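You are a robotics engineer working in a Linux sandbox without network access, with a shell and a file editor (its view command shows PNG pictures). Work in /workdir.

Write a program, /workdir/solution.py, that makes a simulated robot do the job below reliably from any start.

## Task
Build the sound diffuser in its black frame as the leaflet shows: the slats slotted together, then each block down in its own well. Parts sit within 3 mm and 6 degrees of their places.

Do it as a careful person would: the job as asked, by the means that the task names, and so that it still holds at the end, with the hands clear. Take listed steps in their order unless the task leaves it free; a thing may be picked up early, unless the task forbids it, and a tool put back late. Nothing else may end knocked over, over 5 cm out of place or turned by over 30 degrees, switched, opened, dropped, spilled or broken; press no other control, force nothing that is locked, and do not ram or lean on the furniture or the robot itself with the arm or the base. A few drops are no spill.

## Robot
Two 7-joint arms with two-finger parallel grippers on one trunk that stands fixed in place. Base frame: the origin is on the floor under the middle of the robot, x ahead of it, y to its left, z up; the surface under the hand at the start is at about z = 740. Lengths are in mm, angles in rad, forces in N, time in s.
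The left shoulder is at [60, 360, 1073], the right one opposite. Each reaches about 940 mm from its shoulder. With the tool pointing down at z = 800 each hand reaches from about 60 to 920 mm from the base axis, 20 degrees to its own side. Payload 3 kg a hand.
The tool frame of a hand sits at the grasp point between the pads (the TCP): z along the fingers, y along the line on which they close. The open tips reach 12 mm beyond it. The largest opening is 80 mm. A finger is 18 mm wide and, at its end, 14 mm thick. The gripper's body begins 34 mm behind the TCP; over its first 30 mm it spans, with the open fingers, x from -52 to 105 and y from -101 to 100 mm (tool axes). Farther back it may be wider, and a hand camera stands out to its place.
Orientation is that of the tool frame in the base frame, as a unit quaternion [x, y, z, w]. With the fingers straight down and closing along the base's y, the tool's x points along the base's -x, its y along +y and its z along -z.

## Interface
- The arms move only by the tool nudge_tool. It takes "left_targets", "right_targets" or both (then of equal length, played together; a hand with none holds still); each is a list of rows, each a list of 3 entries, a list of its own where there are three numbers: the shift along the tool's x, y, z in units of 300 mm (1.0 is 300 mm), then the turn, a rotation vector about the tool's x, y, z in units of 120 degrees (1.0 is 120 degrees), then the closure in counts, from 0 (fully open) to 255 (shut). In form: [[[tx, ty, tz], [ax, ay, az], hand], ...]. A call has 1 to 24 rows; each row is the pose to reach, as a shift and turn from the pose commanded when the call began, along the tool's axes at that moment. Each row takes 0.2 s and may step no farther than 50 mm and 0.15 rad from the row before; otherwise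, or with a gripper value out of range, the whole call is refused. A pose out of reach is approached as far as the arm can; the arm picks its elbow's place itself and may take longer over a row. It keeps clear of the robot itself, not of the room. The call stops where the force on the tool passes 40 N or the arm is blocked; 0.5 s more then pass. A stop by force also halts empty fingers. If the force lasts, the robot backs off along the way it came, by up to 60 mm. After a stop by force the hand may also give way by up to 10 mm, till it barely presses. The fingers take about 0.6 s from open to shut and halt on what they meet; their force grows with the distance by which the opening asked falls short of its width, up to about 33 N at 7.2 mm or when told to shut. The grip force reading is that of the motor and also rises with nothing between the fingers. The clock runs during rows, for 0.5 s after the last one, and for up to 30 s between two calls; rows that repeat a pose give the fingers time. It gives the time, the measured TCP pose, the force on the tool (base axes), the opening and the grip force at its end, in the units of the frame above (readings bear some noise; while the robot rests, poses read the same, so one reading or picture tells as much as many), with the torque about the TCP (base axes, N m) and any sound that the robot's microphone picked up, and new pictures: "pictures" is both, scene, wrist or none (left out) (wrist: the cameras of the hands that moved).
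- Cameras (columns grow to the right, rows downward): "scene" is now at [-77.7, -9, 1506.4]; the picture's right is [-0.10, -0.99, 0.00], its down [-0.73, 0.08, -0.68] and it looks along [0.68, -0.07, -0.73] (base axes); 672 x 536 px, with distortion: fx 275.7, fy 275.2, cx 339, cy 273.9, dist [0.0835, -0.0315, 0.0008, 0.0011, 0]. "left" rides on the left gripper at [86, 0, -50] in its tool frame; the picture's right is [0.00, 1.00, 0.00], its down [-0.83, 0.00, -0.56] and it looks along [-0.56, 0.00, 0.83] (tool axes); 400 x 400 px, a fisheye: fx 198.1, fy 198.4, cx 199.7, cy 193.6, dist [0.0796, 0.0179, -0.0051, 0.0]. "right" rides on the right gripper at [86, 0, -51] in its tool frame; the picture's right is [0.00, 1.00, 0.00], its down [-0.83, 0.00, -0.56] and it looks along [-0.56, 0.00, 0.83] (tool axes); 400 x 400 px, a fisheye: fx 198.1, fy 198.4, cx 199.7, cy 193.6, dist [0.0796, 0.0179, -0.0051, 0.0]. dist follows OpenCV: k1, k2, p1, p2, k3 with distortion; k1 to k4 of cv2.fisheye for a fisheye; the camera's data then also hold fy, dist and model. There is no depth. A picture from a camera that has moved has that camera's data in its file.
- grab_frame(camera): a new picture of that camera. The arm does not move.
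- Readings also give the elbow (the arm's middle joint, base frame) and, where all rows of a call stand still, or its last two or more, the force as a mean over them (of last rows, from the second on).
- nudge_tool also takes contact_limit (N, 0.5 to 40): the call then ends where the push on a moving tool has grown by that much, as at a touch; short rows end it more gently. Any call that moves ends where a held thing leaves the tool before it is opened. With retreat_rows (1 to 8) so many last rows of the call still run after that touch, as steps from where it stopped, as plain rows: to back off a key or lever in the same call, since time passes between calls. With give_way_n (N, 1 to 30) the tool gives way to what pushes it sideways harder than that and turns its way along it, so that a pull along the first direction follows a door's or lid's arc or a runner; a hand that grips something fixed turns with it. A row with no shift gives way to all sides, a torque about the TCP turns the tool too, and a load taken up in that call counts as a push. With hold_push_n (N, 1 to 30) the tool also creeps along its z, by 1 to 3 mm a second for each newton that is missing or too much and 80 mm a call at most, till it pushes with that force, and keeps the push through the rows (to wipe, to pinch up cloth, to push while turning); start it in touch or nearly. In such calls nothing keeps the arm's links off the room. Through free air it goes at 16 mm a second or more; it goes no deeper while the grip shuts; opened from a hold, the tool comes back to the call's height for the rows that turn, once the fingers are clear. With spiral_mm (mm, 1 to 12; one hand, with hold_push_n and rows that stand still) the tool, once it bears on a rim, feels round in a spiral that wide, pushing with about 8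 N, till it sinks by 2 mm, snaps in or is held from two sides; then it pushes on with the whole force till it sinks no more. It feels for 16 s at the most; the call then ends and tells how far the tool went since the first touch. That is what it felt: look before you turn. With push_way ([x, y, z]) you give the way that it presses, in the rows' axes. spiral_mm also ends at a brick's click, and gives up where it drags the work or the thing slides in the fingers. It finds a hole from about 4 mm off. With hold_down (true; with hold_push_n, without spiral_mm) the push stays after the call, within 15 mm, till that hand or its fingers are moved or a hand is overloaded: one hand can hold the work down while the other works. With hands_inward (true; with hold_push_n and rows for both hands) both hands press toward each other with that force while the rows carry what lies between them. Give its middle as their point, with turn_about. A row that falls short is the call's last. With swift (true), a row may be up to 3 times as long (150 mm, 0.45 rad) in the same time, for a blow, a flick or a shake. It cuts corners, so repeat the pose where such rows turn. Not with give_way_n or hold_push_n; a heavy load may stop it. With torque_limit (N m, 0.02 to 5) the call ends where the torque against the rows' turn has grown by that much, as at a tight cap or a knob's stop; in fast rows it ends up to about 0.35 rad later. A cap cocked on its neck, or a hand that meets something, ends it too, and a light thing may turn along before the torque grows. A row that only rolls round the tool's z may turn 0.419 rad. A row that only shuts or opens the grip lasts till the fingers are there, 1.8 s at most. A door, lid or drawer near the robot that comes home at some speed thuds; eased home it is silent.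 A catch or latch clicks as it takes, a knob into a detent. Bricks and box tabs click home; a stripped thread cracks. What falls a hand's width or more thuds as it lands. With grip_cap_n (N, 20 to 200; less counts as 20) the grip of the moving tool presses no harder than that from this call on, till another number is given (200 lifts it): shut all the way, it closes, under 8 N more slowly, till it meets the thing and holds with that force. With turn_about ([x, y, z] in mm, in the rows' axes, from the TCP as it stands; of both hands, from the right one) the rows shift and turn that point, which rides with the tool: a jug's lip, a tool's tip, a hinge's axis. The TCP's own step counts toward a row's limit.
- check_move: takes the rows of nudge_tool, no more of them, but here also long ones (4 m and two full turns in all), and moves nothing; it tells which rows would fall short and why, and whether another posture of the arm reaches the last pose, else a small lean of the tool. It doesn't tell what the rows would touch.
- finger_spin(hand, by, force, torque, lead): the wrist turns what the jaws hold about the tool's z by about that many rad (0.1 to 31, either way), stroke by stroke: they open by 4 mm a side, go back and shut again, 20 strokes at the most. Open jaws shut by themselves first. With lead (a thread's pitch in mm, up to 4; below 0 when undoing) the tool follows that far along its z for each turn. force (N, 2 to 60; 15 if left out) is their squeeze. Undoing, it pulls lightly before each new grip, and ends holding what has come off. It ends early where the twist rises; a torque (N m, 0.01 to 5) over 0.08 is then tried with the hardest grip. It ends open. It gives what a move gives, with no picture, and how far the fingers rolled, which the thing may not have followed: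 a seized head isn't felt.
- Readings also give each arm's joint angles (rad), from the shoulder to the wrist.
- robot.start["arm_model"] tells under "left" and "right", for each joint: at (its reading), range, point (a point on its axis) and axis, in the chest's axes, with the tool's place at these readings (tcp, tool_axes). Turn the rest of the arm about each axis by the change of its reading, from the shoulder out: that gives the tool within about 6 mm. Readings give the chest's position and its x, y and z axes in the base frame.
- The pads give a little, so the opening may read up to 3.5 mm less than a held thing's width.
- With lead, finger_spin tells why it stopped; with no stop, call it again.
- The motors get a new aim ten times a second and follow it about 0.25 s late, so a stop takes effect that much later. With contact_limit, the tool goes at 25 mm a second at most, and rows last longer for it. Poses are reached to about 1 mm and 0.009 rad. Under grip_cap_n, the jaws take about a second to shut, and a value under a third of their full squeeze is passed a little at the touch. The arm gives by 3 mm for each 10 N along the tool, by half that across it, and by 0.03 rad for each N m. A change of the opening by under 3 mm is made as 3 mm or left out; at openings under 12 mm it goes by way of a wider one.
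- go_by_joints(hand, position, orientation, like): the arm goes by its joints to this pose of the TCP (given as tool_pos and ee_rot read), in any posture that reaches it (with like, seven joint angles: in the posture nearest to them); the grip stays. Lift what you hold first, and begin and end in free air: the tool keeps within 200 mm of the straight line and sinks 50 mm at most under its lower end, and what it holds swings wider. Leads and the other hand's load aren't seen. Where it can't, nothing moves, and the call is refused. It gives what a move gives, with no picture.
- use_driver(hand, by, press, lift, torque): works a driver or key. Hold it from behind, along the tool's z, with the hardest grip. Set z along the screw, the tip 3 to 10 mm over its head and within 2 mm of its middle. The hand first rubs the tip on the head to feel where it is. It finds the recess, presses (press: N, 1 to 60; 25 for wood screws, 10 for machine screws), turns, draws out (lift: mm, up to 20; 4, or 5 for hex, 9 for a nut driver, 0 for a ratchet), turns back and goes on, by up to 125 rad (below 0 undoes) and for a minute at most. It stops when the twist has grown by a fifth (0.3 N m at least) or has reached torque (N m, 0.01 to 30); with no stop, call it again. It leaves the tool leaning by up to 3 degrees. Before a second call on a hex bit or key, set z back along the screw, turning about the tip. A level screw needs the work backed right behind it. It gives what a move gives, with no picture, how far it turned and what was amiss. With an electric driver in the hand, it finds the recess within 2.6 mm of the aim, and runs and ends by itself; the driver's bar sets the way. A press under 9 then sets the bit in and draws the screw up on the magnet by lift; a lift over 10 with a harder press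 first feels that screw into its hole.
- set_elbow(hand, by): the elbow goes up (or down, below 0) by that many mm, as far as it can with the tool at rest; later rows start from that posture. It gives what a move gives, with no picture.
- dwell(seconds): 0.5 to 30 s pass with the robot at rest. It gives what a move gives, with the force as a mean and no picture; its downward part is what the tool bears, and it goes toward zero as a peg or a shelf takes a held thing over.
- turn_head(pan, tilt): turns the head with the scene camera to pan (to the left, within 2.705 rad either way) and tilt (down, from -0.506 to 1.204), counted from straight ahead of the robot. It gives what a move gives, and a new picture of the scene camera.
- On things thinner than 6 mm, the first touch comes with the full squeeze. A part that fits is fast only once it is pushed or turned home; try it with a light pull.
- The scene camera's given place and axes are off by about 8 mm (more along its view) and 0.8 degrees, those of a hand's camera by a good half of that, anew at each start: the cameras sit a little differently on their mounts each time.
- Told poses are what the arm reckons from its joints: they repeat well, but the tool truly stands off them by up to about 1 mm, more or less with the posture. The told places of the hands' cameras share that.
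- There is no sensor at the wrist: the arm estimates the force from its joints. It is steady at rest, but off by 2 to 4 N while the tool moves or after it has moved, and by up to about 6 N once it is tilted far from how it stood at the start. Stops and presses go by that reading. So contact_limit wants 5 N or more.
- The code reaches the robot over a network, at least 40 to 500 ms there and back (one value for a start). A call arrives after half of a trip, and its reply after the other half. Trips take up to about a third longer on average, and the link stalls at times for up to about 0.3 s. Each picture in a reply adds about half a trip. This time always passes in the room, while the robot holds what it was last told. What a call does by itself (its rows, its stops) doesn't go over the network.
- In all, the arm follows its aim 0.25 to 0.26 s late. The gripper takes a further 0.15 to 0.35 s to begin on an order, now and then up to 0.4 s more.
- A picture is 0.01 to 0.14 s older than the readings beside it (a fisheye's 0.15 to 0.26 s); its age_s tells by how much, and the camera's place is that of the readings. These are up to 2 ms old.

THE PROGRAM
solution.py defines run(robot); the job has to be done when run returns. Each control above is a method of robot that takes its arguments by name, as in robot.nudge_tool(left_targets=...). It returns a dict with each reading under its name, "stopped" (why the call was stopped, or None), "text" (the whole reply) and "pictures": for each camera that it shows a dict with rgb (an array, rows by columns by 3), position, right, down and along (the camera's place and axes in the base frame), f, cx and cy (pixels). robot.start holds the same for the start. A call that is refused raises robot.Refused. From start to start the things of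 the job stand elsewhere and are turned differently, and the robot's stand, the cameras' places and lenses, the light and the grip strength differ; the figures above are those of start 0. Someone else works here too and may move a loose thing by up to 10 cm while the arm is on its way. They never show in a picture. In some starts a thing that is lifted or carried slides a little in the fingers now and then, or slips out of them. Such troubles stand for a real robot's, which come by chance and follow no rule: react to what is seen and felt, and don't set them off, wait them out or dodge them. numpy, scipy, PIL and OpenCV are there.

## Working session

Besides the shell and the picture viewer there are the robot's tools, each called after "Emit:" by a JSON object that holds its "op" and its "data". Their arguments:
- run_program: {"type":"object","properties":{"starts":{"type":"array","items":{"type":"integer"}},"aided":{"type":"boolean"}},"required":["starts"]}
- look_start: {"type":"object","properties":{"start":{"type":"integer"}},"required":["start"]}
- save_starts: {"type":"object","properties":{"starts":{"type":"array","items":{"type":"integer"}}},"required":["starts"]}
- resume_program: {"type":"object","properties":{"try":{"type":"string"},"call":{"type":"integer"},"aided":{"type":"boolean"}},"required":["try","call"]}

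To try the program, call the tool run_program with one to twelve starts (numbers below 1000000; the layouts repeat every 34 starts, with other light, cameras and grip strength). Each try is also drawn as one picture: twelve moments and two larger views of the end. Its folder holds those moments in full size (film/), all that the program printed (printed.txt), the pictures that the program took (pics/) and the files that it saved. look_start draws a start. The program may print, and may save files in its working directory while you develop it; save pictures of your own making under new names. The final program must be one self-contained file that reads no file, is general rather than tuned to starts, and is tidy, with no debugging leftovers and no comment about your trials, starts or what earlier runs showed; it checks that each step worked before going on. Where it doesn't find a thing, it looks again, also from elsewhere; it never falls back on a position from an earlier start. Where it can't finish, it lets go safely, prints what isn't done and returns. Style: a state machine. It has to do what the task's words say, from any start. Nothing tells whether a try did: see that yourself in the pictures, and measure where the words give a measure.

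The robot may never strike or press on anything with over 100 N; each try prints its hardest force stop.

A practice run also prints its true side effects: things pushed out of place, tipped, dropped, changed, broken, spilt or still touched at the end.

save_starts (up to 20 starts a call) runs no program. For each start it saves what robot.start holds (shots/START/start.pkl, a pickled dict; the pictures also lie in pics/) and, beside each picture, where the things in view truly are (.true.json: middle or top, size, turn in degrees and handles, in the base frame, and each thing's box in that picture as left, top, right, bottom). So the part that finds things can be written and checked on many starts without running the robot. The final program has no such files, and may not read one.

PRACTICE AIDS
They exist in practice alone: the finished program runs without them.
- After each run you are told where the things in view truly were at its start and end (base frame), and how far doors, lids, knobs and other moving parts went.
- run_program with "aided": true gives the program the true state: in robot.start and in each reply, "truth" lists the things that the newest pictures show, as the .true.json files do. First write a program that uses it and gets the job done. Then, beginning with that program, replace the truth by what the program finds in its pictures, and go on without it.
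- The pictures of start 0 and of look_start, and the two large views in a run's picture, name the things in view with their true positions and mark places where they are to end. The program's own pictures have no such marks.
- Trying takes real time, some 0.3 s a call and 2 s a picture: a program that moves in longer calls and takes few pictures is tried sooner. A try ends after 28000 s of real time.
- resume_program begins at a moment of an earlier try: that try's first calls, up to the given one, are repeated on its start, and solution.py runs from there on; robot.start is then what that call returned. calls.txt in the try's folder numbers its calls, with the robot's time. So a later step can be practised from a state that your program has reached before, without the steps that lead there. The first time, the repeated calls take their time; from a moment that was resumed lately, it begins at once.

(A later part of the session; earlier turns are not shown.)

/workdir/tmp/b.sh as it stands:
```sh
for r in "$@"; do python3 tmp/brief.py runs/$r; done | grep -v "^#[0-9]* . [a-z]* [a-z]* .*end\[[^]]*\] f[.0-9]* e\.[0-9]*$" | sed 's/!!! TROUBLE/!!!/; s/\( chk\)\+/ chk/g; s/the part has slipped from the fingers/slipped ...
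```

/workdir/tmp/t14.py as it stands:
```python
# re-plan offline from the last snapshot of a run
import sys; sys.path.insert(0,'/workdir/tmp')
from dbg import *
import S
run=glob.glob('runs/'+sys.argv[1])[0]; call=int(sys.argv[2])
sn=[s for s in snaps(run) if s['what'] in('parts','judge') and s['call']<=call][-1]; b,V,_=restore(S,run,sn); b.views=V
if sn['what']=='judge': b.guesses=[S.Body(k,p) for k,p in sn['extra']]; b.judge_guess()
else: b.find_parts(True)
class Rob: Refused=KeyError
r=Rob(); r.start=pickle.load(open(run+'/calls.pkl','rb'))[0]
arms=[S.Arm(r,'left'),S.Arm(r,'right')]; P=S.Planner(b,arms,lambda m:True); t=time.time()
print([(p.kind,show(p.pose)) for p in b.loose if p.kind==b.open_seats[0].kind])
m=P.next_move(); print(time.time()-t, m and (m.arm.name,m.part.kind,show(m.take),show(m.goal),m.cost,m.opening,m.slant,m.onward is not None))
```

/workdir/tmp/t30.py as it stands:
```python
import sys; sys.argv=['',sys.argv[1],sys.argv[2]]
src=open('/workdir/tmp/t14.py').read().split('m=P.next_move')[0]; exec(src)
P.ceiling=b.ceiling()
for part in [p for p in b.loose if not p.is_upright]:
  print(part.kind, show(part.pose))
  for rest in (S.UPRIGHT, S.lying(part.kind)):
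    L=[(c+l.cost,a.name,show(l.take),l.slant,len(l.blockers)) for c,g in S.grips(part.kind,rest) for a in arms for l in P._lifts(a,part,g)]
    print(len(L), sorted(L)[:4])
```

```bash
cd /workdir; python3 tmp/t30.py 027_start94 241 2>&1 | tail | cut -c1-700; python3 tmp/t14.py 027_start94 241 2>&1 | tail -5; sed -n 405,425p runs/027_start94/log.txt | cut -c1-200; cat tmp/o1.txt tmp/o2.txt
```

```text
[('white block', '[656.72 194.11 767.84] [-92.32  66.59  73.05]'), ('white block', '[612.24   3.92 785.46] [178.97  58.83 178.93]')]
white block [656.72 194.11 767.84] [-92.32  66.59  73.05]
32 [(np.float64(13.615220181299676), 'right', '[641.43 196.71 771.33] [-161.1   -44.36  -28.06]', np.float64(0.17453292519943295), 0), (np.float64(13.615220181299676), 'right', '[641.43 196.71 771.33] [-161.1   -44.36  -28.06]', np.float64(0.17453292519943295), 0), (np.float64(13.615220181299676), 'right', '[641.43 196.71 771.33] [-161.1   -44.36  -28.06]', np.float64(0.17453292519943295), 0), (np.float64(13.615220181299676), 'right', '[641.43 196.71 771.33] [-161.1   -44.36  -28.06]', np.float64(0.17453292519943295), 0)]
906 [(np.float64(3.927708604904388), 'left', '[656.05 192.13 774.5 ] [-166.61   -0.92  -14.82]', np.float64(-0.17453292519943295), 0), (np.float64(3.927708604904388), 'left', '[656.05 192.13 774.5 ] [-166.61   -0.92  -14.82]', np.float64(0.17453292519943295), 0), (np.float64(3.927708604904388), 'left', '[656.05 192.13 774.5 ] [166.61   0.92 165.18]', np.float64(-0.17453292519943295), 0), (np.float64(3.927708604904388), 'left', '[656.05 192.13 774.5 ] [166.61   0.92 165.18]', np.float64(0.17453292519943295), 0)]
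white block [612.24   3.92 785.46] [178.97  58.83 178.93]
128 [(np.float64(5.913459249472497), 'left', '[595.33   3.81 802.7 ] [-179.39  -28.84   -0.48]', np.float64(0.0), 0), (np.float64(5.913459249472497), 'left', '[595.33   3.81 802.7 ] [-179.39  -28.84   -0.48]', np.float64(0.0), 0), (np.float64(5.913459249472497), 'left', '[595.33   3.81 802.7 ] [-179.39  -28.84   -0.48]', np.float64(0.0), 0), (np.float64(5.913459249472497), 'left', '[595.33   3.81 802.7 ] [-179.39  -28.84   -0.48]', np.float64(0.0), 0)]
652 [(np.float64(3.018722407367235), 'left', '[622.26   3.73 802.02] [-179.46   11.16   -0.08]', np.float64(0.0), 0), (np.float64(3.018722407367235), 'left', '[622.26   3.73 802.02] [-179.46   11.16   -0.08]', np.float64(0.0), 0), (np.float64(3.018722407367235), 'left', '[622.26   3.73 802.02] [179.46 -11.16 179.92]', np.float64(0.0), 0), (np.float64(3.018722407367235), 'left', '[622.26   3.73 802.02] [179.46 -11.16 179.92]', np.float64(0.0), 0)]
[('white block', '[656.72 194.11 767.84] [-92.32  66.59  73.05]'), ('white block', '[612.24   3.92 785.46] [178.97  58.83 178.93]')]
7.63249135017395 ('right', 'white block', '[595.33   3.81 802.7 ] [179.39  28.84 179.52]', '[ 521.75 -299.82  762.5 ] [0. 0. 0.]', np.float64(5.921246776298983), 58.0, np.float64(0.0), False)
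      orange block [ 756.2 -300.1  775.5][ 0.  -0.1 -0.9] 0.84 
      green block [ 825.3 -300.9  785.8][0.1 0.  0.8] 0.82 
      green block [ 824.9 -370.6  784.9][-0.  -0.  -2.2] 0.77 
      orange block [ 686.2 -297.6  774.9][ 0.  -0.2 -1.9] 0.82 
      orange block [ 755.  -369.5  775.7][ 0.  -0.2 -0.8] 0.78 
      white block [656.4 193.9 767.6][-92.3  66.6  73.2] 0.88 
      missing {'white block': 1}
   cpu 12
#304 t964 LOOK_CLOSER
   guess white block [612.1   2.2 785.9][177.2  58.  178. ] 0.85 of 6
   judged 0.91 ['white block [611.9   2.3 785.8][  2.7 -58.   -2. ] 0.91'] missing {}
#307 t988 LOOK_CLOSER
#307 t988 PLAN
   cpu 6
== left aside white block from [611.9   2.3 785.8][  2.7 -58.   -2. ] to [ 441.7 -101.7  762.5][0. 0. 0.] grip [ 6.  -0.  22.9][  0. -20. 180.] cost 4.9 open 58 slant 0
#308 t988 APPROACH
   examine white block 0.79 moved [ 0.5 -0.9 -0.4][0.1 0.  0.1]
#309 t1001 GRASP
   touch 7 free short of end [ 0.2  0.2 -0.2] F [1.1, 1.4, 0.3] T [-0.17, 0.02, -0.06]
   width 37.8
#312 t1008 CARRY
4 (610, -40) 8 white near [ 568. -311.  763.] yaw128 10s Rwh Ror> Rwh*>(50/22 c6) Rwh*
31 (610, 60) 16 green way [ 776. -264.  763.] yaw171 2s Rgr*>s10(46/34 c33) Rgr*
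25 (660, -40) 8 white near [ 597. -395.  763.] yaw58 6s Rwh Rwh*>(50/22 c10) Rwh*
28 (610, 10) 12 orang near [ 678. -343.  763.] yaw26 7s Ror Rgr> Rgr> Rgr> Ror*>s-10(46/31 c21) Ror*
6 (660, -40) 11 orang near [ 664. -323.  763.] yaw31 8s Ror Ror Rgr> Rgr> Ror*>(45/31 c9) Ror*
16 (610, -90) 8 white near [ 652. -440.  763.] yaw36 25s Rwh Ror> Ror> Ror> Rgr> Rgr> Rgr> Rwh*>(50/22 c6) Rwh*
2 (660, 10) 9 white near [ 678. -310.  763.] yaw45 34s Ror> Ror> Ror> Ror> Lgr> Rgr> Rwh*>(45/27 c8) Rwh*
13 (610, 10) 8 white near [ 561. -347.  763.] yaw147 7s Rwh Rwh*>s10(46/27 c21) Rwh*
7 (660, -140) 8 white frame [ 716. -178.  805.] yaw136 8s Rwh*>(55/17 c7) Rwh* Rwh
10 (710, -90) 9 white near [ 680. -424.  763.] yaw75 3s Rwh*>(50/22 c7) Rwh*
5 (610, 60) 8 white frame [609.  27. 805.] yaw27 10s Lwh*>(50/22 c8) Lwh* Rwh
13 (610, 10) 12 orang near [ 701. -329.  763.] yaw29 59s Ror Ror*>(5/5 c6) Ror*>(50/26 c7) Ror*
15 (660, 10) 12 orang frame [603. -66. 805.] yaw21 10s Lor*>(55/21 c6) Ror Ror*
33 (610, 10) 16 green near [ 776. -341.  763.] yaw151 2s Rgr*>(45/34 c9) Rgr*
28 (610, 10) 17 brown way [733. 147. 759.] yaw99 11s Lbr> Lbr*>(45/36 c11) Lbr* Lbr Lbr
23 (710, 10) 14 green frame [665. -34. 805.] yaw1 6s Rgr*>s10(46/34 c13) Rgr Rgr* Rgr
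4 (610, -40) l0 dx6 z11 th-90 10s ! Llo^ LloHw39 Lsh Lsh Lsh Lsh
20 (710, -90) s4 dx-14 z8 th65 9s ! Lsh Lsh>s25 LshH
11 (610, 10) s4 dx12 z21 th22 201s ! Lsh Lsh
7 (660, -140) s3 dx2 z11 th-90 14s ! Lsh Lsh^ LshHo45
13 (610, 10) s2 dx7 z11 th-78 20s ! Lsh Lsh Lsh^ Lsh>s12 LshHo45
```

Emit:
{"op": "run_program", "data": {"starts": [104,105,106,107,108,109]}}

```text
start 104: the program ran to its end; ended at 1439 s after 566 calls; force stops 0; side effects: none; picture: runs/028_start104/film.png
truly, at the start (base frame, mm): long slat middle [734.0, 305.0, 758.0], turned -90.0 degrees; long slat middle [770.0, 305.0, 758.0], turned -90.0 degrees; short slat middle [590.0, 305.0, 758.0], turned -90.0 degrees; short slat middle [626.0, 305.0, 758.0], turned -90.0 degrees; short slat middle [662.0, 305.0, 758.0], turned -90.0 degrees; short slat middle [698.0, 305.0, 758.0], turned -90.0 degrees; white wooden block middle [612.0, -330.0, 766.0], turned -90.0 degrees; white wooden block middle [467.0, -242.0, 762.0], turned -180.0 degrees; white wooden block middle [462.0, -167.0, 762.0], turned -110.0 degrees; white wooden block middle [682.0, -330.0, 766.0], turned -90.0 degrees; orange wooden block middle [682.0, -260.0, 776.0], turned -90.0 degrees; orange wooden block middle [682.0, -190.0, 776.0], turned -90.0 degrees; orange wooden block middle [752.0, -330.0, 776.0], turned -90.0 degrees; orange wooden block middle [752.0, -260.0, 776.0], turned -90.0 degrees; green wooden block middle [752.0, -190.0, 786.0], turned -90.0 degrees; green wooden block middle [822.0, -330.0, 786.0], turned -90.0 degrees
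truly, at the end (base frame, mm): long slat middle [682.0, 10.0, 772.0], turned -90.0 degrees; long slat middle [637.0, 10.0, 772.0], turned -90.0 degrees; short slat middle [660.0, 77.0, 772.0], turned 0.0 degrees; short slat middle [660.0, 32.0, 772.0], turned 0.0 degrees; short slat middle [660.0, -12.0, 772.0], turned 0.0 degrees; short slat middle [660.0, -58.0, 772.0], turned 180.0 degrees; white wooden block middle [615.0, 100.0, 780.0], turned 0.0 degrees; white wooden block middle [705.0, 54.0, 780.0], turned -180.0 degrees; white wooden block middle [614.0, 10.0, 780.0], turned -90.0 degrees; white wooden block middle [660.0, -80.0, 780.0], turned 0.0 degrees; orange wooden block middle [659.0, 100.0, 790.0], turned -90.0 degrees; orange wooden block middle [615.0, -80.0, 790.0], turned -90.0 degrees; orange wooden block middle [706.0, -36.0, 790.0], turned -90.0 degrees; orange wooden block middle [614.0, 55.0, 790.0], turned -90.0 degrees; green wooden block middle [705.0, 101.0, 800.0], turned -90.0 degrees; green wooden block middle [706.0, -81.0, 800.0], turned -90.0 degrees
Trouble: the part has slipped from the fingers.
Trouble: the part has slipped from the fingers.
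Trouble: the part has slipped from the fingers.
Trouble: the fingers have missed the orange block.
The diffuser is built.

start 105: the program ran to its end; ended at 1622 s after 609 calls; force stops 0; side effects: none; picture: runs/028_start105/film.png
truly, at the start (base frame, mm): long slat middle [734.0, 355.0, 758.0], turned -90.0 degrees; long slat middle [770.0, 355.0, 758.0], turned -90.0 degrees; short slat middle [590.0, 355.0, 758.0], turned -90.0 degrees; short slat middle [626.0, 355.0, 758.0], turned -90.0 degrees; short slat middle [662.0, 355.0, 758.0], turned -90.0 degrees; short slat middle [698.0, 355.0, 758.0], turned -90.0 degrees; white wooden block middle [612.0, -267.0, 766.0], turned -92.0 degrees; white wooden block middle [506.0, -155.0, 762.0], turned 33.0 degrees; white wooden block middle [527.0, -67.0, 762.0], turned -15.0 degrees; white wooden block middle [682.0, -269.0, 766.0], turned -92.0 degrees; orange wooden block middle [684.0, -199.0, 776.0], turned -92.0 degrees; orange wooden block middle [686.0, -129.0, 776.0], turned -92.0 degrees; orange wooden block middle [752.0, -271.0, 776.0], turned -92.0 degrees; orange wooden block middle [754.0, -201.0, 776.0], turned -92.0 degrees; green wooden block middle [756.0, -131.0, 786.0], turned -92.0 degrees; green wooden block middle [822.0, -273.0, 786.0], turned -92.0 degrees
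truly, at the end (base frame, mm): long slat middle [682.0, 60.0, 772.0], turned -90.0 degrees; long slat middle [637.0, 60.0, 772.0], turned -90.0 degrees; short slat middle [660.0, 128.0, 772.0], turned 0.0 degrees; short slat middle [660.0, 83.0, 772.0], turned 0.0 degrees; short slat middle [660.0, 38.0, 772.0], turned 0.0 degrees; short slat middle [659.0, -8.0, 772.0], turned 0.0 degrees; white wooden block middle [705.0, 106.0, 780.0], turned -90.0 degrees; white wooden block middle [660.0, -31.0, 780.0], turned 0.0 degrees; white wooden block middle [615.0, 60.0, 780.0], turned 180.0 degrees; white wooden block middle [615.0, 150.0, 780.0], turned -90.0 degrees; orange wooden block middle [705.0, 14.0, 790.0], turned -90.0 degrees; orange wooden block middle [659.0, 151.0, 790.0], turned -90.0 degrees; orange wooden block middle [614.0, 105.0, 790.0], turned -90.0 degrees; orange wooden block middle [614.0, -30.0, 790.0], turned -90.0 degrees; green wooden block middle [704.0, 151.0, 800.0], turned -90.0 degrees; green wooden block middle [705.0, -31.0, 800.0], turned -90.0 degrees
Trouble: the part has slipped from the fingers.
Trouble: the part has slipped from the fingers.
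Trouble: the part has slipped from the fingers.
Trouble: the part has slipped from the fingers.
Trouble: the part has slipped from the fingers.
Trouble: the part has slipped from the fingers.
Trouble: the part has slipped from the fingers.
The diffuser is built.

start 106: the program ran to its end; ended at 1410 s after 539 calls; force stops 0; side effects: none; picture: runs/028_start106/film.png
truly, at the start (base frame, mm): long slat middle [684.0, 255.0, 758.0], turned -90.0 degrees; long slat middle [720.0, 255.0, 758.0], turned -90.0 degrees; short slat middle [540.0, 255.0, 758.0], turned -90.0 degrees; short slat middle [576.0, 255.0, 758.0], turned -90.0 degrees; short slat middle [612.0, 255.0, 758.0], turned -90.0 degrees; short slat middle [648.0, 255.0, 758.0], turned -90.0 degrees; white wooden block middle [551.0, -361.0, 766.0], turned -94.0 degrees; white wooden block middle [556.0, -291.0, 766.0], turned -94.0 degrees; white wooden block middle [452.0, -310.0, 762.0], turned -56.0 degrees; white wooden block middle [621.0, -366.0, 766.0], turned -94.0 degrees; orange wooden block middle [626.0, -296.0, 776.0], turned -94.0 degrees; orange wooden block middle [630.0, -226.0, 776.0], turned -94.0 degrees; orange wooden block middle [691.0, -371.0, 776.0], turned -94.0 degrees; orange wooden block middle [695.0, -301.0, 776.0], turned -94.0 degrees; green wooden block middle [700.0, -231.0, 786.0], turned -94.0 degrees; green wooden block middle [760.0, -376.0, 786.0], turned -94.0 degrees
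truly, at the end (base frame, mm): long slat middle [633.0, -40.0, 772.0], turned -90.0 degrees; short slat middle [610.0, 28.0, 772.0], turned 0.0 degrees; short slat middle [610.0, -17.0, 772.0], turned -180.0 degrees; short slat middle [610.0, -62.0, 772.0], turned -180.0 degrees; short slat middle [610.0, -107.0, 772.0], turned 180.0 degrees; white wooden block middle [656.0, 5.0, 780.0], turned -90.0 degrees; white wooden block middle [610.0, -130.0, 780.0], turned -90.0 degrees; white wooden block middle [565.0, 50.0, 780.0], turned -90.0 degrees; white wooden block middle [565.0, -41.0, 780.0], turned -90.0 degrees; orange wooden block middle [656.0, -85.0, 790.0], turned -90.0 degrees; orange wooden block middle [610.0, 50.0, 790.0], turned -90.0 degrees; orange wooden block middle [565.0, 6.0, 790.0], turned 0.0 degrees; orange wooden block middle [565.0, -129.0, 790.0], turned -90.0 degrees; green wooden block middle [655.0, 51.0, 800.0], turned -90.0 degrees; green wooden block middle [656.0, -130.0, 800.0], turned -90.0 degrees; green wooden block middle [611.0, -85.0, 800.0], turned -90.0 degrees
Trouble: the part has turned between the fingers.
Trouble: the part has slipped from the fingers.
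Trouble: the fingers have missed the orange block.
Trouble: the part has slipped from the fingers.
Trouble: the part has slipped from the fingers.
The diffuser is built.

start 107: the program ran to its end; ended at 1495 s after 524 calls; force stops 0; side effects: none; picture: runs/028_start107/film.png
truly, at the start (base frame, mm): long slat middle [684.0, 355.0, 758.0], turned -90.0 degrees; long slat middle [720.0, 355.0, 758.0], turned -90.0 degrees; short slat middle [540.0, 355.0, 758.0], turned -90.0 degrees; short slat middle [576.0, 355.0, 758.0], turned -90.0 degrees; short slat middle [612.0, 355.0, 758.0], turned -90.0 degrees; short slat middle [648.0, 355.0, 758.0], turned -90.0 degrees; white wooden block middle [555.0, -275.0, 766.0], turned -90.0 degrees; white wooden block middle [483.0, -85.0, 762.0], turned 4.0 degrees; white wooden block middle [402.0, -139.0, 762.0], turned 99.0 degrees; white wooden block middle [625.0, -275.0, 766.0], turned -90.0 degrees; orange wooden block middle [625.0, -205.0, 776.0], turned -90.0 degrees; orange wooden block middle [625.0, -135.0, 776.0], turned -90.0 degrees; orange wooden block middle [695.0, -275.0, 776.0], turned -90.0 degrees; orange wooden block middle [695.0, -205.0, 776.0], turned -90.0 degrees; green wooden block middle [695.0, -135.0, 786.0], turned -90.0 degrees; green wooden block middle [765.0, -275.0, 786.0], turned -90.0 degrees
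truly, at the end (base frame, mm): long slat middle [633.0, 60.0, 772.0], turned -90.0 degrees; long slat middle [588.0, 60.0, 772.0], turned -90.0 degrees; short slat middle [611.0, 128.0, 772.0], turned 0.0 degrees; short slat middle [611.0, 83.0, 772.0], turned -180.0 degrees; short slat middle [611.0, 37.0, 772.0], turned 0.0 degrees; short slat middle [611.0, -7.0, 772.0], turned 0.0 degrees; white wooden block middle [656.0, 106.0, 780.0], turned -90.0 degrees; white wooden block middle [565.0, 151.0, 780.0], turned 0.0 degrees; white wooden block middle [611.0, -29.0, 780.0], turned 90.0 degrees; white wooden block middle [565.0, 59.0, 780.0], turned -90.0 degrees; orange wooden block middle [656.0, 15.0, 790.0], turned -90.0 degrees; orange wooden block middle [611.0, 150.0, 790.0], turned -90.0 degrees; orange wooden block middle [566.0, 106.0, 790.0], turned -90.0 degrees; orange wooden block middle [565.0, -30.0, 790.0], turned -180.0 degrees; green wooden block middle [656.0, 151.0, 800.0], turned -89.0 degrees; green wooden block middle [656.0, -30.0, 800.0], turned -90.0 degrees
Trouble: the fingers have missed the white block.
Trouble: the part has slipped from the fingers.
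Trouble: the part has slipped from the fingers.
Trouble: the part has slipped from the fingers.
The diffuser is built.

start 108: the program ran to its end; ended at 1492 s after 591 calls; force stops 0; side effects: none; picture: runs/028_start108/film.png
truly, at the start (base frame, mm): long slat middle [734.0, 255.0, 758.0], turned -90.0 degrees; long slat middle [770.0, 255.0, 758.0], turned -90.0 degrees; short slat middle [590.0, 255.0, 758.0], turned -90.0 degrees; short slat middle [626.0, 255.0, 758.0], turned -90.0 degrees; short slat middle [662.0, 255.0, 758.0], turned -90.0 degrees; short slat middle [698.0, 255.0, 758.0], turned -90.0 degrees; white wooden block middle [605.0, -375.0, 766.0], turned -90.0 degrees; white wooden block middle [443.0, -244.0, 762.0], turned 87.0 degrees; white wooden block middle [514.0, -264.0, 762.0], turned 130.0 degrees; white wooden block middle [675.0, -375.0, 766.0], turned -90.0 degrees; orange wooden block middle [675.0, -305.0, 776.0], turned -90.0 degrees; orange wooden block middle [675.0, -235.0, 776.0], turned -90.0 degrees; orange wooden block middle [745.0, -375.0, 776.0], turned -90.0 degrees; orange wooden block middle [745.0, -305.0, 776.0], turned -90.0 degrees; green wooden block middle [745.0, -235.0, 786.0], turned -90.0 degrees; green wooden block middle [815.0, -375.0, 786.0], turned -90.0 degrees
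truly, at the end (base frame, mm): long slat middle [684.0, -40.0, 772.0], turned -90.0 degrees; short slat middle [660.0, 27.0, 772.0], turned 0.0 degrees; short slat middle [661.0, -18.0, 772.0], turned -180.0 degrees; short slat middle [661.0, -62.0, 772.0], turned 0.0 degrees; short slat middle [661.0, -108.0, 772.0], turned -180.0 degrees; white wooden block middle [615.0, 49.0, 780.0], turned 0.0 degrees; white wooden block middle [706.0, 4.0, 780.0], turned 90.0 degrees; white wooden block middle [615.0, -40.0, 780.0], turned 90.0 degrees; white wooden block middle [660.0, -130.0, 780.0], turned -90.0 degrees; orange wooden block middle [616.0, -131.0, 790.0], turned 0.0 degrees; orange wooden block middle [660.0, 50.0, 790.0], turned -180.0 degrees; orange wooden block middle [616.0, 4.0, 790.0], turned -90.0 degrees; orange wooden block middle [706.0, -85.0, 790.0], turned -90.0 degrees; green wooden block middle [705.0, 51.0, 800.0], turned -90.0 degrees; green wooden block middle [706.0, -131.0, 800.0], turned -90.0 degrees; green wooden block middle [660.0, -84.0, 800.0], turned -90.0 degrees
Trouble: the part has slipped from the fingers.
Trouble: the part has slipped from the fingers.
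Trouble: the part has slipped from the fingers.
Trouble: the white block is not where it was set down.
The diffuser is built.

start 109: the program ran to its end; ended at 1201 s after 503 calls; force stops 0; side effects: none; picture: runs/028_start109/film.png
truly, at the start (base frame, mm): long slat middle [734.0, 155.0, 758.0], turned -90.0 degrees; long slat middle [770.0, 155.0, 758.0], turned -90.0 degrees; short slat middle [590.0, 155.0, 758.0], turned -90.0 degrees; short slat middle [626.0, 155.0, 758.0], turned -90.0 degrees; short slat middle [662.0, 155.0, 758.0], turned -90.0 degrees; short slat middle [698.0, 155.0, 758.0], turned -90.0 degrees; white wooden block middle [605.0, -475.0, 766.0], turned -90.0 degrees; white wooden block middle [440.0, -340.0, 762.0], turned 98.0 degrees; white wooden block middle [539.0, -305.0, 762.0], turned 151.0 degrees; white wooden block middle [675.0, -475.0, 766.0], turned -90.0 degrees; orange wooden block middle [675.0, -405.0, 776.0], turned -90.0 degrees; orange wooden block middle [675.0, -335.0, 776.0], turned -90.0 degrees; orange wooden block middle [745.0, -475.0, 776.0], turned -90.0 degrees; orange wooden block middle [745.0, -405.0, 776.0], turned -90.0 degrees; green wooden block middle [745.0, -335.0, 786.0], turned -90.0 degrees; green wooden block middle [815.0, -475.0, 786.0], turned -90.0 degrees
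truly, at the end (base frame, mm): long slat middle [684.0, -141.0, 772.0], turned -90.0 degrees; short slat middle [660.0, -73.0, 772.0], turned 1.0 degrees; short slat middle [661.0, -118.0, 772.0], turned -180.0 degrees; short slat middle [661.0, -163.0, 772.0], turned -180.0 degrees; short slat middle [661.0, -208.0, 772.0], turned -180.0 degrees; white wooden block middle [661.0, -230.0, 780.0], turned -90.0 degrees; white wooden block middle [706.0, -95.0, 780.0], turned 90.0 degrees; white wooden block middle [615.0, -51.0, 780.0], turned -180.0 degrees; white wooden block middle [615.0, -141.0, 780.0], turned -90.0 degrees; orange wooden block middle [706.0, -185.0, 790.0], turned -90.0 degrees; orange wooden block middle [660.0, -51.0, 790.0], turned -90.0 degrees; orange wooden block middle [615.0, -96.0, 790.0], turned -90.0 degrees; orange wooden block middle [616.0, -230.0, 790.0], turned 0.0 degrees; green wooden block middle [705.0, -49.0, 800.0], turned -90.0 degrees; green wooden block middle [661.0, -186.0, 800.0], turned -90.0 degrees; green wooden block middle [707.0, -230.0, 800.0], turned -89.0 degrees
Trouble: the part has slipped from the fingers.
Trouble: the part has slipped from the fingers.
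Trouble: the part has slipped from the fingers.
The diffuser is built.
```

```bash
cd /workdir; sh tmp/b.sh 028_start104 028_start106 028_start107 028_start108 2>&1 | cut -c1-210; python3 tmp/ins.py 028
```

```text
runs/028_start104
 f.85 SURVEY f.71 miss{}
#166 R white r 2 c 5 l-0 y0: e.88 DROP [620.1, -328.8, 864.9] 
 #171 !!! slipped SURVEY f.71 miss{white: 1} J0.89+white block [ 622.3 -329. 761.2][170.3 90. -25.7] 0.89
#189 R white r 2 c 5 l-0 y0: e.81 DROP [453.7, -159.7, 865.9] 
 #194 !!! slipped SURVEY f.77 miss{white: 1} J0.84+white block [ 448. -158.2 758.1][-150.8 87.4 -165.1] 0.85
#211 R white r 2 c 5 l-0 y0: e.86 DROP [665.3, -151.6, 911.8] 
 #216 !!! slipped SURVEY f.78 miss{white: 1} J0.91+white block [ 691.5 -137.5 769.7][-27.3 0.4 0.4] 0.91
#250 L aside orange l45 y-90 o6: e.88 
 #254 !!! the fingers have missed the orange block SURVEY f.72 miss{orange: 1} J0.8+orange block [ 611.4 -271.2 774.7][-0. -0. 81.9] 0.80
#275 R aside orange l-0 y0: e.92 g.83 e.78
#287 R aside orange l-0 y0: e.92 g.71 e.83
#299 R aside white l-45 y90 o6: e.82 g.72 e.58
#329 L aside white l-40 y180 o6: e.89 g.72(2,2,8deg) e.63
#541 L brn r 3 c 4 l10 y180: e.71 g.77 f.6 g.79 f.45 end[ 0.7 0.2 -0.6] f.51 e.71 INSPECT f.7 e.65 e.91 e.79 e.73 e.68 e.84 e.83 e.7 e.86 e.86 e.83 e.76 e.82 e.75
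runs/028_start106
 f.92 f.31 SURVEY f.8 miss{}
#237 R orange r 3 c 2 l-0 y0: e.91 DROP [691.3, -364.5, 864.8] 
 #242 !!! the part has turned between the fingers g.89(0,1,-5deg) SURVEY f.83 miss{}
#263 R orange r 3 c 2 l-0 y90: e.92 DROP [555.8, -33.6, 923.7] 
 #269 !!! slipped SURVEY f.84 miss{orange: 1} J0.88+orange block [430.3 -41.8 758. ][-179.7 88.5 -139.9] 0.92
#288 L aside orange l-40 y180 o6: e.91 g.80 e.84
#321 R orange r 3 c 5 l-0 y0: e.92 
 #324 !!! the fingers have missed the orange block SURVEY f.81 miss{orange: 1} J0.84+orange block [ 601.1 -330.1 774.3][0. 0. 0.2] 0.88
#408 L brn r 1 c 3 l-0 y0: e.93 
 #414 !!! slipped SURVEY f.79 miss{brown: 1} J0.89+brown block [671.6 503.1 791.1][-0. -0. -2.7] 0.89
#463 L brn r 3 c 4 l-0 y180: e.71 DROP [794.9, 163.0, 885.7] 
 #469 !!! slipped SURVEY f.78 miss{brown: 1} J0.8+brown block [798.9 203.9 766.7][-144.8 85.1 4.1] 0.80
#514 L brn r 3 c 4 l-0 y0: e.93 g.71 f.79 g.73 f.69 end[ 0.9 -0.5 -0.6] f.73 e.8 INSPECT f.76 e.84 e.89 e.74 e.84 e.72 e.85 e.77 e.71 e.86 e.89 e.89 e.8 e.81 e.66
runs/028_start107
 f.91 f.36 f.29 SURVEY f.76 miss{}
#160 R white r 1 c 2 l-0 y90: e.86 
 #163 !!! the fingers have missed the white block SURVEY f.74 miss{white: 1} J0.93+white block [ 545.9 -227.6 764.1][-0. 0. 84.8] 0.93
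#181 R white r 1 c 2 l-0 y0: e.89 DROP [642.2, 67.0, 911.7] 
 #186 !!! slipped SURVEY f.73 miss{white: 1} J0.81+white block [622.3 2.4 807.2][-0. -0.4 87.4] 0.81
#287 R orange r 2 c 1 l-0 y0: e.92 DROP [629.2, -146.2, 864.5] 
 #293 !!! slipped SURVEY f.71 miss{orange: 1} J0.87+orange block [ 632.4 -146.6 761. ][-86.3 90. -61.7] 0.87
#311 L aside orange l-40 y180 o6: e.91 g.85 e.75
#370 R orange r 3 c 5 l-0 y180: e.8 DROP [566.0, -29.6, 932.2] 
 #375 !!! slipped SURVEY f.74 miss{orange: 1} J0.83+orange block [608. -80.5 780.4][-0.7 31.2 90. ] 0.84
#499 L brn r 3 c 4 l-0 y180: e.72 g.71 f.69 g.54 f.55 end[ 0.1 0.3 -0.6] f.53 e.83 INSPECT f.71 e.79 e.91 e.74 e.79 e.8 e.84 e.83 e.72 e.84 e.86 e.82 e.77 e.81 e.72
runs/028_start108
 f.85 f.31 SURVEY f.75 miss{}
#137 R white r 1 c 2 l-0 y180: e.82 DROP [704.4, 4.2, 912.0] 
 #145 !!! slipped SURVEY f.72 miss{white: 1} J0.81+white block [674.2 -22.5 807.4][-0.2 -0.5 1.2] 0.82
#164 L aside white l-0 y180: e.78 g.83 e.67
#178 R white r 1 c 2 l-0 y0: e.86 DROP [613.3, -379.8, 864.8] 
 #186 !!! slipped SURVEY f.79 miss{white: 1} J0.82+white block [ 615.3 -376.4 760.5][-39.8 88.6 -16.1] 0.84
#223 R white r 2 c 5 l-0 y90: e.82 DROP [509.2, -260.7, 865.7] 
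 #230 !!! slipped SURVEY f.75 miss{white: 1} J0.89+white block [ 512.1 -264.7 757.7][ 126.2 90. -104.7] 0.89
#273 R aside green l-0 y180: e.83 g.87 e.77
#286 R aside orange l-0 y180: e.81 g.71 e.82
#298 L aside orange l-35 y-90: e.78 g.82(-3,-0,0deg) e.85
#314 R aside orange l-0 y0: e.9 g.88 e.84
#328 R aside white l-45 y90 o6: e.89 g.72 e.27 
 #340 !!! the white block is not where it was set down SURVEY f.75 miss{}
#369 R aside white l-40 y90 o6: e.89 g.72(-2,3,8deg) e.68
#564 L brn r 3 c 4 l-10 y0: e.93 g.74 f.71 g.76 f.6 end[ 0.2 -0.5 0.4] f.68 e.75 INSPECT f.71 e.71 e.91 e.73 e.84 e.72 e.84 e.86 e.83 e.83 e.78 e.83 e.69 e.75 e.69
white 26 lag pct [-0.6  0.3  0.8 19.2]
   grip mark [0.6  0.73 0.8 ] sd [1.13 0.43 0.98 0.03 1.74 0.  ] mean [-0.98  0.05  0.19  0.   -0.03  0.  ]
    ('028_start108', '#259', True, 19.6, -0.9, 24.6, [0.83, -1.4, 0.1, 0.2, -0.0, -1.3, -0.0], '')
    ('028_start109', '#150', True, 18.1, 0.7, 23.1, [0.79, -3.1, 0.1, 1.1, 0.0, -1.9, -0.0], '')
orange 30 lag pct [-0.8  0.3 11.1 19.5]
   grip mark [0.64 0.66 0.7 ] sd [0.7  0.51 1.03 0.07 0.59 0.  ] mean [-0.36 -0.02 -0.59 -0.03 -0.17  0.  ]
    ('028_start104', '#373', True, 8.5, -1.6, 13.5, [0.67, -0.1, 0.2, -0.2, 0.0, -0.3, 0.0], '')
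    ('028_start104', '#413', True, 10.7, -0.4, 15.7, [0.66, -1.2, -0.6, -0.8, 0.0, -0.1, 0.0], '')
    ('028_start104', '#421', True, 11.1, 1.1, 16.1, [0.66, -1.2, -0.6, -0.8, 0.0, -0.1, 0.0], '')
    ('028_start104', '#429', True, 11.1, -0.3, 16.1, [0.66, -1.2, -0.6, -0.8, 0.0, -0.1, 0.0], '')
    ('028_start107', '#356', True, 21.3, 0.1, 26.3, [0.7, -0.5, 0.2, -0.9, -0.1, -0.5, -0.0], '')
    ('028_start108', '#443', True, 15.0, 0.9, 20.0, [0.89, -0.8, -0.5, -1.3, -0.0, 0.3, -0.0], '')
green 19 lag pct [-0.6  0.1  0.8 16.8]
   grip mark [0.82 0.85 0.87] sd [1.1  0.37 0.7  0.12 0.5  0.03] mean [-0.19  0.06 -0.75 -0.06 -0.06  0.01]
    ('028_start108', '#484', True, 20.2, -0.9, 25.2, [0.88, -3.0, -0.5, 0.4, -0.1, 0.1, 0.0], '')
brown 24 lag pct [-1.2  0.  18.2 21.9]
   grip mark [0.69 0.71 0.74] sd [1.32 0.57 1.93 0.18 1.21 0.  ] mean [ 0.24 -0.08 -0.04  0.01 -0.39  0.  ]
    ('028_start107', '#485', True, 22.6, -0.1, 27.6, [0.86, -2.3, -0.8, -2.0, -0.2, 0.5, 0.0], '')
    ('028_start109', '#416', True, 18.0, -0.3, 23.0, [0.71, 1.7, -0.2, 3.1, -0.0, -2.2, -0.0], '')
    ('028_start109', '#424', True, 18.1, 0.6, 23.1, [0.71, 1.7, -0.2, 3.1, -0.0, -2.2, -0.0], '')
    ('028_start109', '#432', True, 17.3, -0.1, 22.3, [0.71, 1.7, -0.2, 3.1, -0.0, -2.2, -0.0], '')
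    ('028_start109', '#440', True, 18.3, -1.3, 23.3, [0.71, 1.7, -0.2, 3.1, -0.0, -2.2, -0.0], '')
    ('028_start109', '#448', True, 19.5, -0.7, 24.5, [0.71, 1.7, -0.2, 3.1, -0.0, -2.2, -0.0], '')
    ('028_start109', '#488', False, 0.7, 0.3, 2.6, [0.73, -2.2, -0.3, -2.8, 0.0, 2.2, -0.0], '   touch 12 free short of end [ 1.6 -0.4  7.5] F [-0.4, 2.4, 10.5] T [0.09, 0.06, -0.15]')
```

```bash
cd /workdir; tail -15 tmp/o1.txt; echo; cat tmp/o2.txt
```

```text
23 (710, 10) 14 green frame [665. -34. 805.] yaw1 6s Rgr*>s10(46/34 c13) Rgr Rgr* Rgr
16 (610, -90) 6 white near [ 508. -244.  759.] yaw61 61s Rwh*>(0/0 c0) Rwh*>(50/22 c8) Rwh Rwh* Rwh Rwh
5 (610, 60) 8 white near [ 615. -289.  763.] yaw174 21s Rwh Ror> Ror> Rgr> Rgr> Rwh*>(45/27 c8) Rwh*
18 (610, -90) 19 brown way [693. 110. 763.] yaw159 3s Rbr*>s10(51/31 c40) Lbr*
20 (710, -90) 8 white near [ 587. -399.  759.] yaw42 3s Rwh Rwh*>s-10(46/27 c13) Rwh*
7 (660, -140) 16 green frame [ 602. -184.  805.] yaw169 3s Rgr*>s10(46/34 c15) Rgr*
0 (610, -40) 10 orang near [ 653. -220.  763.] yaw110 20s Ror> Ror> Lgr> Ror*>(45/31 c8) Ror* Ror Ror Ror
31 (610, 60) 9 white way [ 575. -168.  763.] yaw178 66s Ror> Ror> Ror> Lor> Lgr> Rwh*>s10(46/27 c12) Rwh*
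12 (610, -140) 9 white near [ 488. -481.  759.] yaw149 25s Rwh*>(50/22 c7) Rwh*
31 (610, 60) 6 white way [416. -17. 759.] yaw122 45s Rwh*>(50/22 c7) Rwh Lwh* Rwh Rwh
1 (610, -140) 13 orang near [ 711. -458.  763.] yaw106 7s Rgr> Ror*>(50/26 c6) Ror*
8 (710, -40) 17 brown way [849. 143. 763.] yaw127 50s Lbr Lbr Lbr*>(25/25 c4) Lbr*>(50/31 c7) Lbr*
8 (710, -40) 13 orang way [ 692. -241.  763.] yaw172 14s Lor*>s-10(46/31 c14) Ror*
14 (660, -90) 8 white near [ 684. -421.  763.] yaw83 9s Rwh Rwh*>(50/22 c8) Rwh*
26 (660, -40) 7 white way [ 627. -237.  763.] yaw93 41s Rwh> Ror> Rwh> Lor> Rwh*>s10(46/27 c14) Rwh Rwh* Lwh

4 (610, -40) l0 dx6 z11 th-90 10s ! Llo^ LloHw39 Lsh Lsh Lsh Lsh
20 (710, -90) s4 dx-14 z8 th65 9s ! Lsh Lsh>s25 LshH
11 (610, 10) s4 dx12 z21 th22 201s ! Lsh Lsh
7 (660, -140) s3 dx2 z11 th-90 14s ! Lsh Lsh^ LshHo45
13 (610, 10) s2 dx7 z11 th-78 20s ! Lsh Lsh Lsh^ Lsh>s12 LshHo45
33 (610, 10) s2 dx-1 z11 th-90 15s ! Lsh Lsh Lshw13 LshHo45
25 (660, -40) l1 dx-21 z8 th-67 9s ! Llo>s23 LloH Lsh Lsh Lsh Lsh
10 (710, -90) s2 dx-10 z9 th60 9s ! Lsh Lsh Lsh Lsh>s30w47 LshH
12 (610, -140) s4 dx17 z11 th90 7s ! Lsh^ LshHo45
21 (610, -40) l0 dx-20 z9 th-59 10s ! Llo Llo>s31w46 LloHo45 Lsh Lsh Lsh Lsh
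13 (610, 10) l1 dx-23 z8 th115 18s ! Llo>s-25w38 LloHo45 Lsh Lsh Lsh Lsh
31 (610, 60) l0 dx-20 z9 th-58 12s ! Llo Llo>s32w46 LloHo45 Lsh Lsh Lsh Lsh
15 (660, 10) s3 dx19 z11 th-90 60s ! Lsh Lsh^ LshHo45
32 (610, 10) s3 dx6 z11 th-90 60s ! Lsh Lsh^ LshHo45
13 (610, 10) s3 dx15 z8 th-67 14s ! Lsh Lshw13 Lsh>s23 LshHo45
32 (610, 10) l0 dx20 z9 th59 16s ! Llo^ Llo>s31w46 LloHo45 Lsh Lsh Lsh Lsh
24 (610, -40) l0 dx0 z22 th-12 10s ! Llow16 Llo Lsh Lsh Lsh Lsh
1 (610, -140) l0 dx23 z21 th-26 11s ! Llos26w37 Llo Lsh Lsh Lsh Rsh
19 (660, -40) l0 dx5 z11 th-90 29s ! Llo^ Lsh>w16 LloH Lsh Lsh Lsh Lsh
22 (610, -40) s4 dx-5 z11 th90 19s ! Lshw16 LshHo45
```

```bash
cd /workdir; awk '/^#40[0-9] /,/^#440 /' runs/028_start104/log.txt | cut -c1-190 | head -70; cat tmp/ins.py
```

```text
#401 t1103 RELEASE
#403 t1106 CHECK
   frame 0.74 [660.1   9.7 740.2][-0.2  0.1  0.3]
   examine orange block 0.67 moved [-0.2  0.2 -2. ][ 0.1 -0.3  0.2]
#403 t1106 PLAN
== right orange block, row 3, column 2 from [478.8  -9.5 771. ][-0.  -0.  -0.7] to [615.   54.6 790.7][-0.2  0.1  0.3] grip [ 0.   0.  22.5][ 0. -0. 90.] cost 0.5 open 58 slant 0
#404 t1106 APPROACH
   examine orange block 0.92 moved [ 0.   1.  -0.5][-0.  -0.   0.2]
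#405 t1111 GRASP
   touch 7 free short of end [-0.1 -0.1 -0.2] F [-0.2, -0.7, 0.7] T [-0.1, -0.06, -0.38]
   width 38.1
#408 t1117 CARRY
   grip 0.66 part moved in tool [-1.2 -0.6 -0.8][ 0.  -0.1  0. ]
   frame 0.82 [660.2   9.4 739.3][-0.1  0.   0.3]
#410 t1121 ALIGN
   touch 8 free short of end [ 0.4 -0.5  0.1] F [0.8, -1.6, -0.1] T [-0.03, -0.01, -0.24]
   grip 0.7 part moved in tool [-4.3  0.2  7.5][-0.  14.3 -0. ]
   frame 0.78 [660.5   9.8 739.2][-0.1 -0.1  0.3]
#413 t1128 INSERT
   touch 9 STOP short of end [ 0.3  0.  10.7] F [0.8, 0.0, -0.4] T [-0.13, -0.03, -0.24]
   end at [ 0.4  0.1 15.7][ 0.1 -0.1  0.2] tries 0
#415 t1133 BACK_OUT
#416 t1134 CARRY
   grip 0.54 part moved in tool [ 6.5 -0.  -4.3][  0.  -16.3   0. ]
   frame 0.8 [660.3   9.8 739.5][-0.1 -0.   0.3]
#418 t1137 ALIGN
   touch 8 free short of end [ 0.1 -0.5 -0.9] F [-0.5, -2.2, -1.4] T [0.05, -0.05, -0.14]
   grip 0.7 part moved in tool [-4.8  0.1  6. ][ 0.  14.6 -0. ]
   frame 0.76 [660.3  10.1 739.2][-0.1 -0.1  0.2]
#421 t1144 INSERT
   touch 9 STOP short of end [ 0.5  0.4 11.1] F [1.0, -1.6, 1.1] T [0.13, 0.17, -0.18]
   end at [ 0.5  0.4 16.1][ 0.  -0.1  0.1] tries 1
#423 t1149 BACK_OUT
#424 t1150 CARRY
   grip 0.67 part moved in tool [ 5.   0.  -5.9][ -0.  -12.5   0. ]
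   frame 0.8 [660.4   9.8 739.3][-0.1 -0.   0.3]
#426 t1153 ALIGN
   touch 8 free short of end [-0.1 -0.1 -0.3] F [0.1, -0.1, 0.0] T [-0.02, 0.0, -0.17]
   grip 0.64 part moved in tool [-4.1  0.2  6.8][-0.  14.6 -0. ]
   frame 0.77 [660.4  10.3 739. ][-0.  -0.1  0.3]
#429 t1160 INSERT
   touch 9 STOP short of end [ 0.3  0.1 11.1] F [-0.4, -1.9, -0.3] T [0.22, -0.01, -0.32]
   end at [ 1.2  0.7 16.1][ 0.2 -0.1 -0.1] tries 2
#431 t1164 BACK_OUT
#432 t1166 CARRY
   grip 0.54 part moved in tool [ 6.6 -0.5 -4. ][  0.  -16.5  -0. ]
   frame 0.81 [660.5  10.1 739.3][-0.1  0.   0.3]
#434 t1169 ALIGN
   touch 8 free short of end [0.1 0.1 0.3] F [1.0, -0.2, 0.4] T [0.01, 0.13, -0.33]
   grip 0.62 part moved in tool [ 1.1 -0.   7.8][ 0.   1.4 -0. ]
   frame 0.73 [660.6   9.9 738.9][-0.1 -0.1  0.2]
#437 t1175 INSERT
   touch 9 free short of end [ 0.4 -0.3 -0.1] F [0.7, -1.4, -0.5] T [0.2, 0.22, -0.3]
   touch 12 free short of end [0.2 0.1 0.1] F [2.9, -1.3, 0.2] T [-0.12, -0.01, -0.07]
   end at [-0.6 -0.4 -5.2][ 0.1  0.2 -0.2] tries 3
#441 t1183 RELEASE
#443 t1186 CHECK
   frame 0.74 [660.5  10.1 739. ][-0.1 -0.1  0.2]
   examine orange block 0.84 moved [-0.5  0.3 -1.3][-0.5 -0.  -0. ]
#443 t1186 PLAN
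== right orange block, row 3, column 5 from [ 682.  -191.2  774.6][ 0.  -0.1 -0.1] to [615.9 -80.1 789.5][-0.1 -0.1  0.2] grip [ 0.   0.  22.5][ 0. -0.  0.] cost 0.5 open 58 slant 0
#444 t1186 APPROACH
   examine orange block 0.92 moved [ 1.  -0.6 -0.5][-0.  -0.   0.4]
#445 t1191 GRASP
   touch 7 free short of end [-0.2  0.2  0.4] F [1.4, 0.1, -0.5] T [0.02, 0.1, -0.28]
   width 38.1
#448 t1197 CARRY
   grip 0.63 part moved in tool [ 0.6 -0.6 -1.3][ 0.1 -2.1 -0. ]
   frame 0.78 [660.    9.3 739.3][-0.  -0.1  0.4]
#450 t1201 ALIGN
# statistics of block insertions over logs
import glob,re,sys,numpy as np
from collections import defaultdict
rows=defaultdict(list)
for f in sorted(glob.glob('runs/0[12]*/log.txt')):
    run=f.split('/')[1]
    if run[:3]<sys.argv[1]: continue
    kind=None; L=open(f).read().split('\n')
    for i,l in enumerate(L):
        m=re.match(r'== \w+ (\w+) block, row',l)
        if l.startswith('=='): kind=m and m.group(1); g=[]
        if kind and l.startswith('   grip'): g.append(l)
        if kind and l.startswith('#') and l.endswith('INSERT'):
            t=[x for x in L[i+1:i+4] if 'touch' in x or 'end at' in x]
            num=lambda s:[float(x) for x in re.findall(r'-?\d+\.?\d*',s)]
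            a=num(t[0]); e=num([x for x in t if 'end at' in x][0]) if any('end at' in x for x in t) else None
            rows[kind].append((run,l.split()[0],'STOP' in t[0],a[3],a[6],e and e[2],num(g[0]) if g else None, t[1] if len(t)>2 else ''))
for k,r in rows.items():
    lag=np.array([x[3] for x in r]); print(k,len(r),'lag pct',np.percentile(lag,[1,50,90,99]).round(1))
    G=np.array([x[6] for x in r if x[6]]); print('   grip mark',np.percentile(G[:,0],[1,10,50]).round(2),'sd',G[:,1:].std(0).round(2),'mean',G[:,1:].mean(0).round(2))
    for x in r:
        if x[2] or x[3]>1.6 or (x[5] or 0)>2.5: print('   ',x)
```

```bash
cd /workdir; grep -n "^#40[0-9] \|^#46[0-9] " runs/028_start109/log.txt | head; awk '/^#40[0-9] /{f=1} f{print} /^#46[0-9] /{exit}' runs/028_start109/log.txt | cut -c1-190 | head -90
```

```text
534:#403 t1011 RELEASE
535:#405 t1014 CHECK
538:#405 t1014 PLAN
540:#407 t1017 APPROACH
542:#408 t1020 GRASP
611:#460 t1116 RELEASE
612:#462 t1119 CHECK
615:#462 t1119 PLAN
617:#463 t1119 APPROACH
619:#464 t1123 GRASP
#403 t1011 RELEASE
#405 t1014 CHECK
   frame 0.76 [ 660.4 -139.8  738.5][ 0.  -0.   0.5]
   examine green block 0.86 moved [ 0.1 -0.3 -0.3][-0.1  0.2  0.1]
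#405 t1014 PLAN
== left brown block, row 1, column 3 from [719.  401.  789.6][-0.  -0.2 -0.7] to [ 705.4 -139.5  809. ][ 0.  -0.   0.5] grip [ 0.   0.  44.9][  0. -20.   0.] cost 2.5 open 58 slant 0
#407 t1017 APPROACH
   examine brown block 0.93 moved [ 0.5 -0.6  0.3][-0.  -0.1  0.5]
#408 t1020 GRASP
   touch 7 free short of end [ 0.  -0.2  0.6] F [0.2, 0.1, -1.3] T [0.08, -0.05, -0.04]
   width 38.2
#411 t1026 CARRY
   grip 0.71 part moved in tool [ 1.7 -0.2  3.1][-0.  -2.2 -0. ]
   frame 0.75 [ 660.2 -140.6  738.2][-0.  -0.   0.1]
#413 t1031 ALIGN
   touch 8 free short of end [-0.1 -0.6 -0.5] F [-0.3, 0.6, -2.2] T [-0.02, -0.21, -0.23]
   grip 0.74 part moved in tool [0.2 0.2 0.2][-0.2  0.   0.1]
   frame 0.72 [ 660.2 -140.7  738.1][-0.1 -0.   0.1]
#416 t1038 INSERT
   touch 9 STOP short of end [ 0.5  0.  18. ] F [-0.3, -0.8, -0.3] T [0.28, -0.17, -0.09]
   end at [ 0.2  0.  23. ][ 0.   0.3 -0.2] tries 0
#418 t1041 BACK_OUT
#419 t1043 CARRY
   grip 0.75 part moved in tool [ 0.1 -0.3 -0.4][ 0.1 -0.2 -0.1]
   frame 0.77 [ 660.3 -141.   738.1][-0.  -0.   0.3]
#421 t1045 ALIGN
   touch 8 free short of end [-0.1 -0.5 -0.5] F [-0.3, 1.7, -1.2] T [-0.06, -0.01, -0.04]
   grip 0.73 part moved in tool [0.  0.  0.1][-0.1  0.   0. ]
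   frame 0.74 [ 660.2 -140.9  738. ][-0.1 -0.1  0.2]
#424 t1052 INSERT
   touch 9 STOP short of end [ 0.9 -0.6 18.1] F [1.7, 1.1, 0.6] T [-0.1, 0.22, -0.06]
   end at [ 0.8 -0.7 23.1][-0.   0.2 -0.2] tries 1
#426 t1055 BACK_OUT
#427 t1057 CARRY
   grip 0.76 part moved in tool [ 0.1  0.2 -0.1][ 0.1  0.1 -0. ]
   frame 0.78 [ 660.1 -141.   737.9][-0.  -0.   0.3]
#429 t1059 ALIGN
   touch 8 free short of end [0.7 0.1 0.6] F [-0.6, -0.1, -1.0] T [0.06, -0.05, 0.04]
   grip 0.73 part moved in tool [ 0.2 -0.2  0.2][-0.1  0.  -0. ]
   frame 0.75 [ 660.1 -140.9  738.1][-0.1 -0.1  0.2]
#432 t1066 INSERT
   touch 9 STOP short of end [ 1.3  0.3 17.3] F [0.0, -0.1, -0.1] T [0.14, -0.07, -0.13]
   end at [ 2.   0.8 22.3][-0.1  0.3  0.4] tries 2
#434 t1070 BACK_OUT
#435 t1071 CARRY
   grip 0.74 part moved in tool [-0.1 -0.2 -1.1][ 0.1  0.8 -0. ]
   frame 0.78 [ 660.2 -141.3  738. ][-0.  -0.   0.3]
#437 t1074 ALIGN
   touch 8 free short of end [-0.2  0.3  0.5] F [-0.1, 0.0, -1.8] T [0.14, -0.17, -0.09]
   grip 0.74 part moved in tool [ 0.1 -0.   0.4][-0.1  0.   0. ]
   frame 0.73 [ 660.1 -140.8  737.9][-0.1 -0.1  0.2]
#440 t1080 INSERT
   touch 9 STOP short of end [ 1.4  0.2 18.3] F [0.3, 0.6, -1.3] T [-0.04, -0.07, -0.17]
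   end at [ 0.4 -0.4 23.3][ 0.   0.1 -0. ] tries 3
#442 t1084 BACK_OUT
#443 t1086 CARRY
   grip 0.8 part moved in tool [-0.8  0.3 -0.6][-0.   1.1 -0. ]
   frame 0.76 [ 660.1 -141.   737.9][-0.  -0.   0.2]
#445 t1088 ALIGN
   touch 8 free short of end [0.4 0.1 0. ] F [-1.4, 1.1, -0.8] T [-0.02, -0.26, -0.08]
   grip 0.75 part moved in tool [-0.   0.1 -0.2][-0.  0.  0.]
   frame 0.75 [ 660.3 -140.8  738.1][-0.1 -0.1  0.2]
#448 t1095 INSERT
   touch 9 STOP short of end [ 0.6 -0.  19.5] F [0.7, -0.4, -0.7] T [0.0, -0.02, -0.05]
   end at [-0.   0.7 24.5][ 0.2 -0.4  0.1] tries 4
#450 t1098 BACK_OUT
#451 t1100 CARRY
   grip 0.82 part moved in tool [-0.4  0.1 -0.1][-0.   0.8 -0. ]
   frame 0.75 [ 660.2 -140.8  737.9][-0.  -0.   0.2]
#453 t1102 ALIGN
   touch 8 free short of end [ 0.7  0.1 -0. ] F [-0.5, 0.8, -1.3] T [0.13, -0.14, -0.19]
   grip 0.75 part moved in tool [ 0.  -0.2  0. ][-0.  0.  0.]
   frame 0.75 [ 660.2 -140.7  738. ][-0.  -0.1  0.2]
#456 t1108 INSERT
   touch 9 free short of end [ 0.8 -0.2 -0.2] F [1.4, 0.1, -1.8] T [0.03, -0.04, -0.23]
   touch 12 free short of end [ 0.6 -0.3  3.1] F [0.7, 2.0, 3.1] T [0.17, 0.06, -0.03]
   end at [ 1.7 -0.8 -1.8][ 0.2 -0.1  0. ] tries 5
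#460 t1116 RELEASE
```

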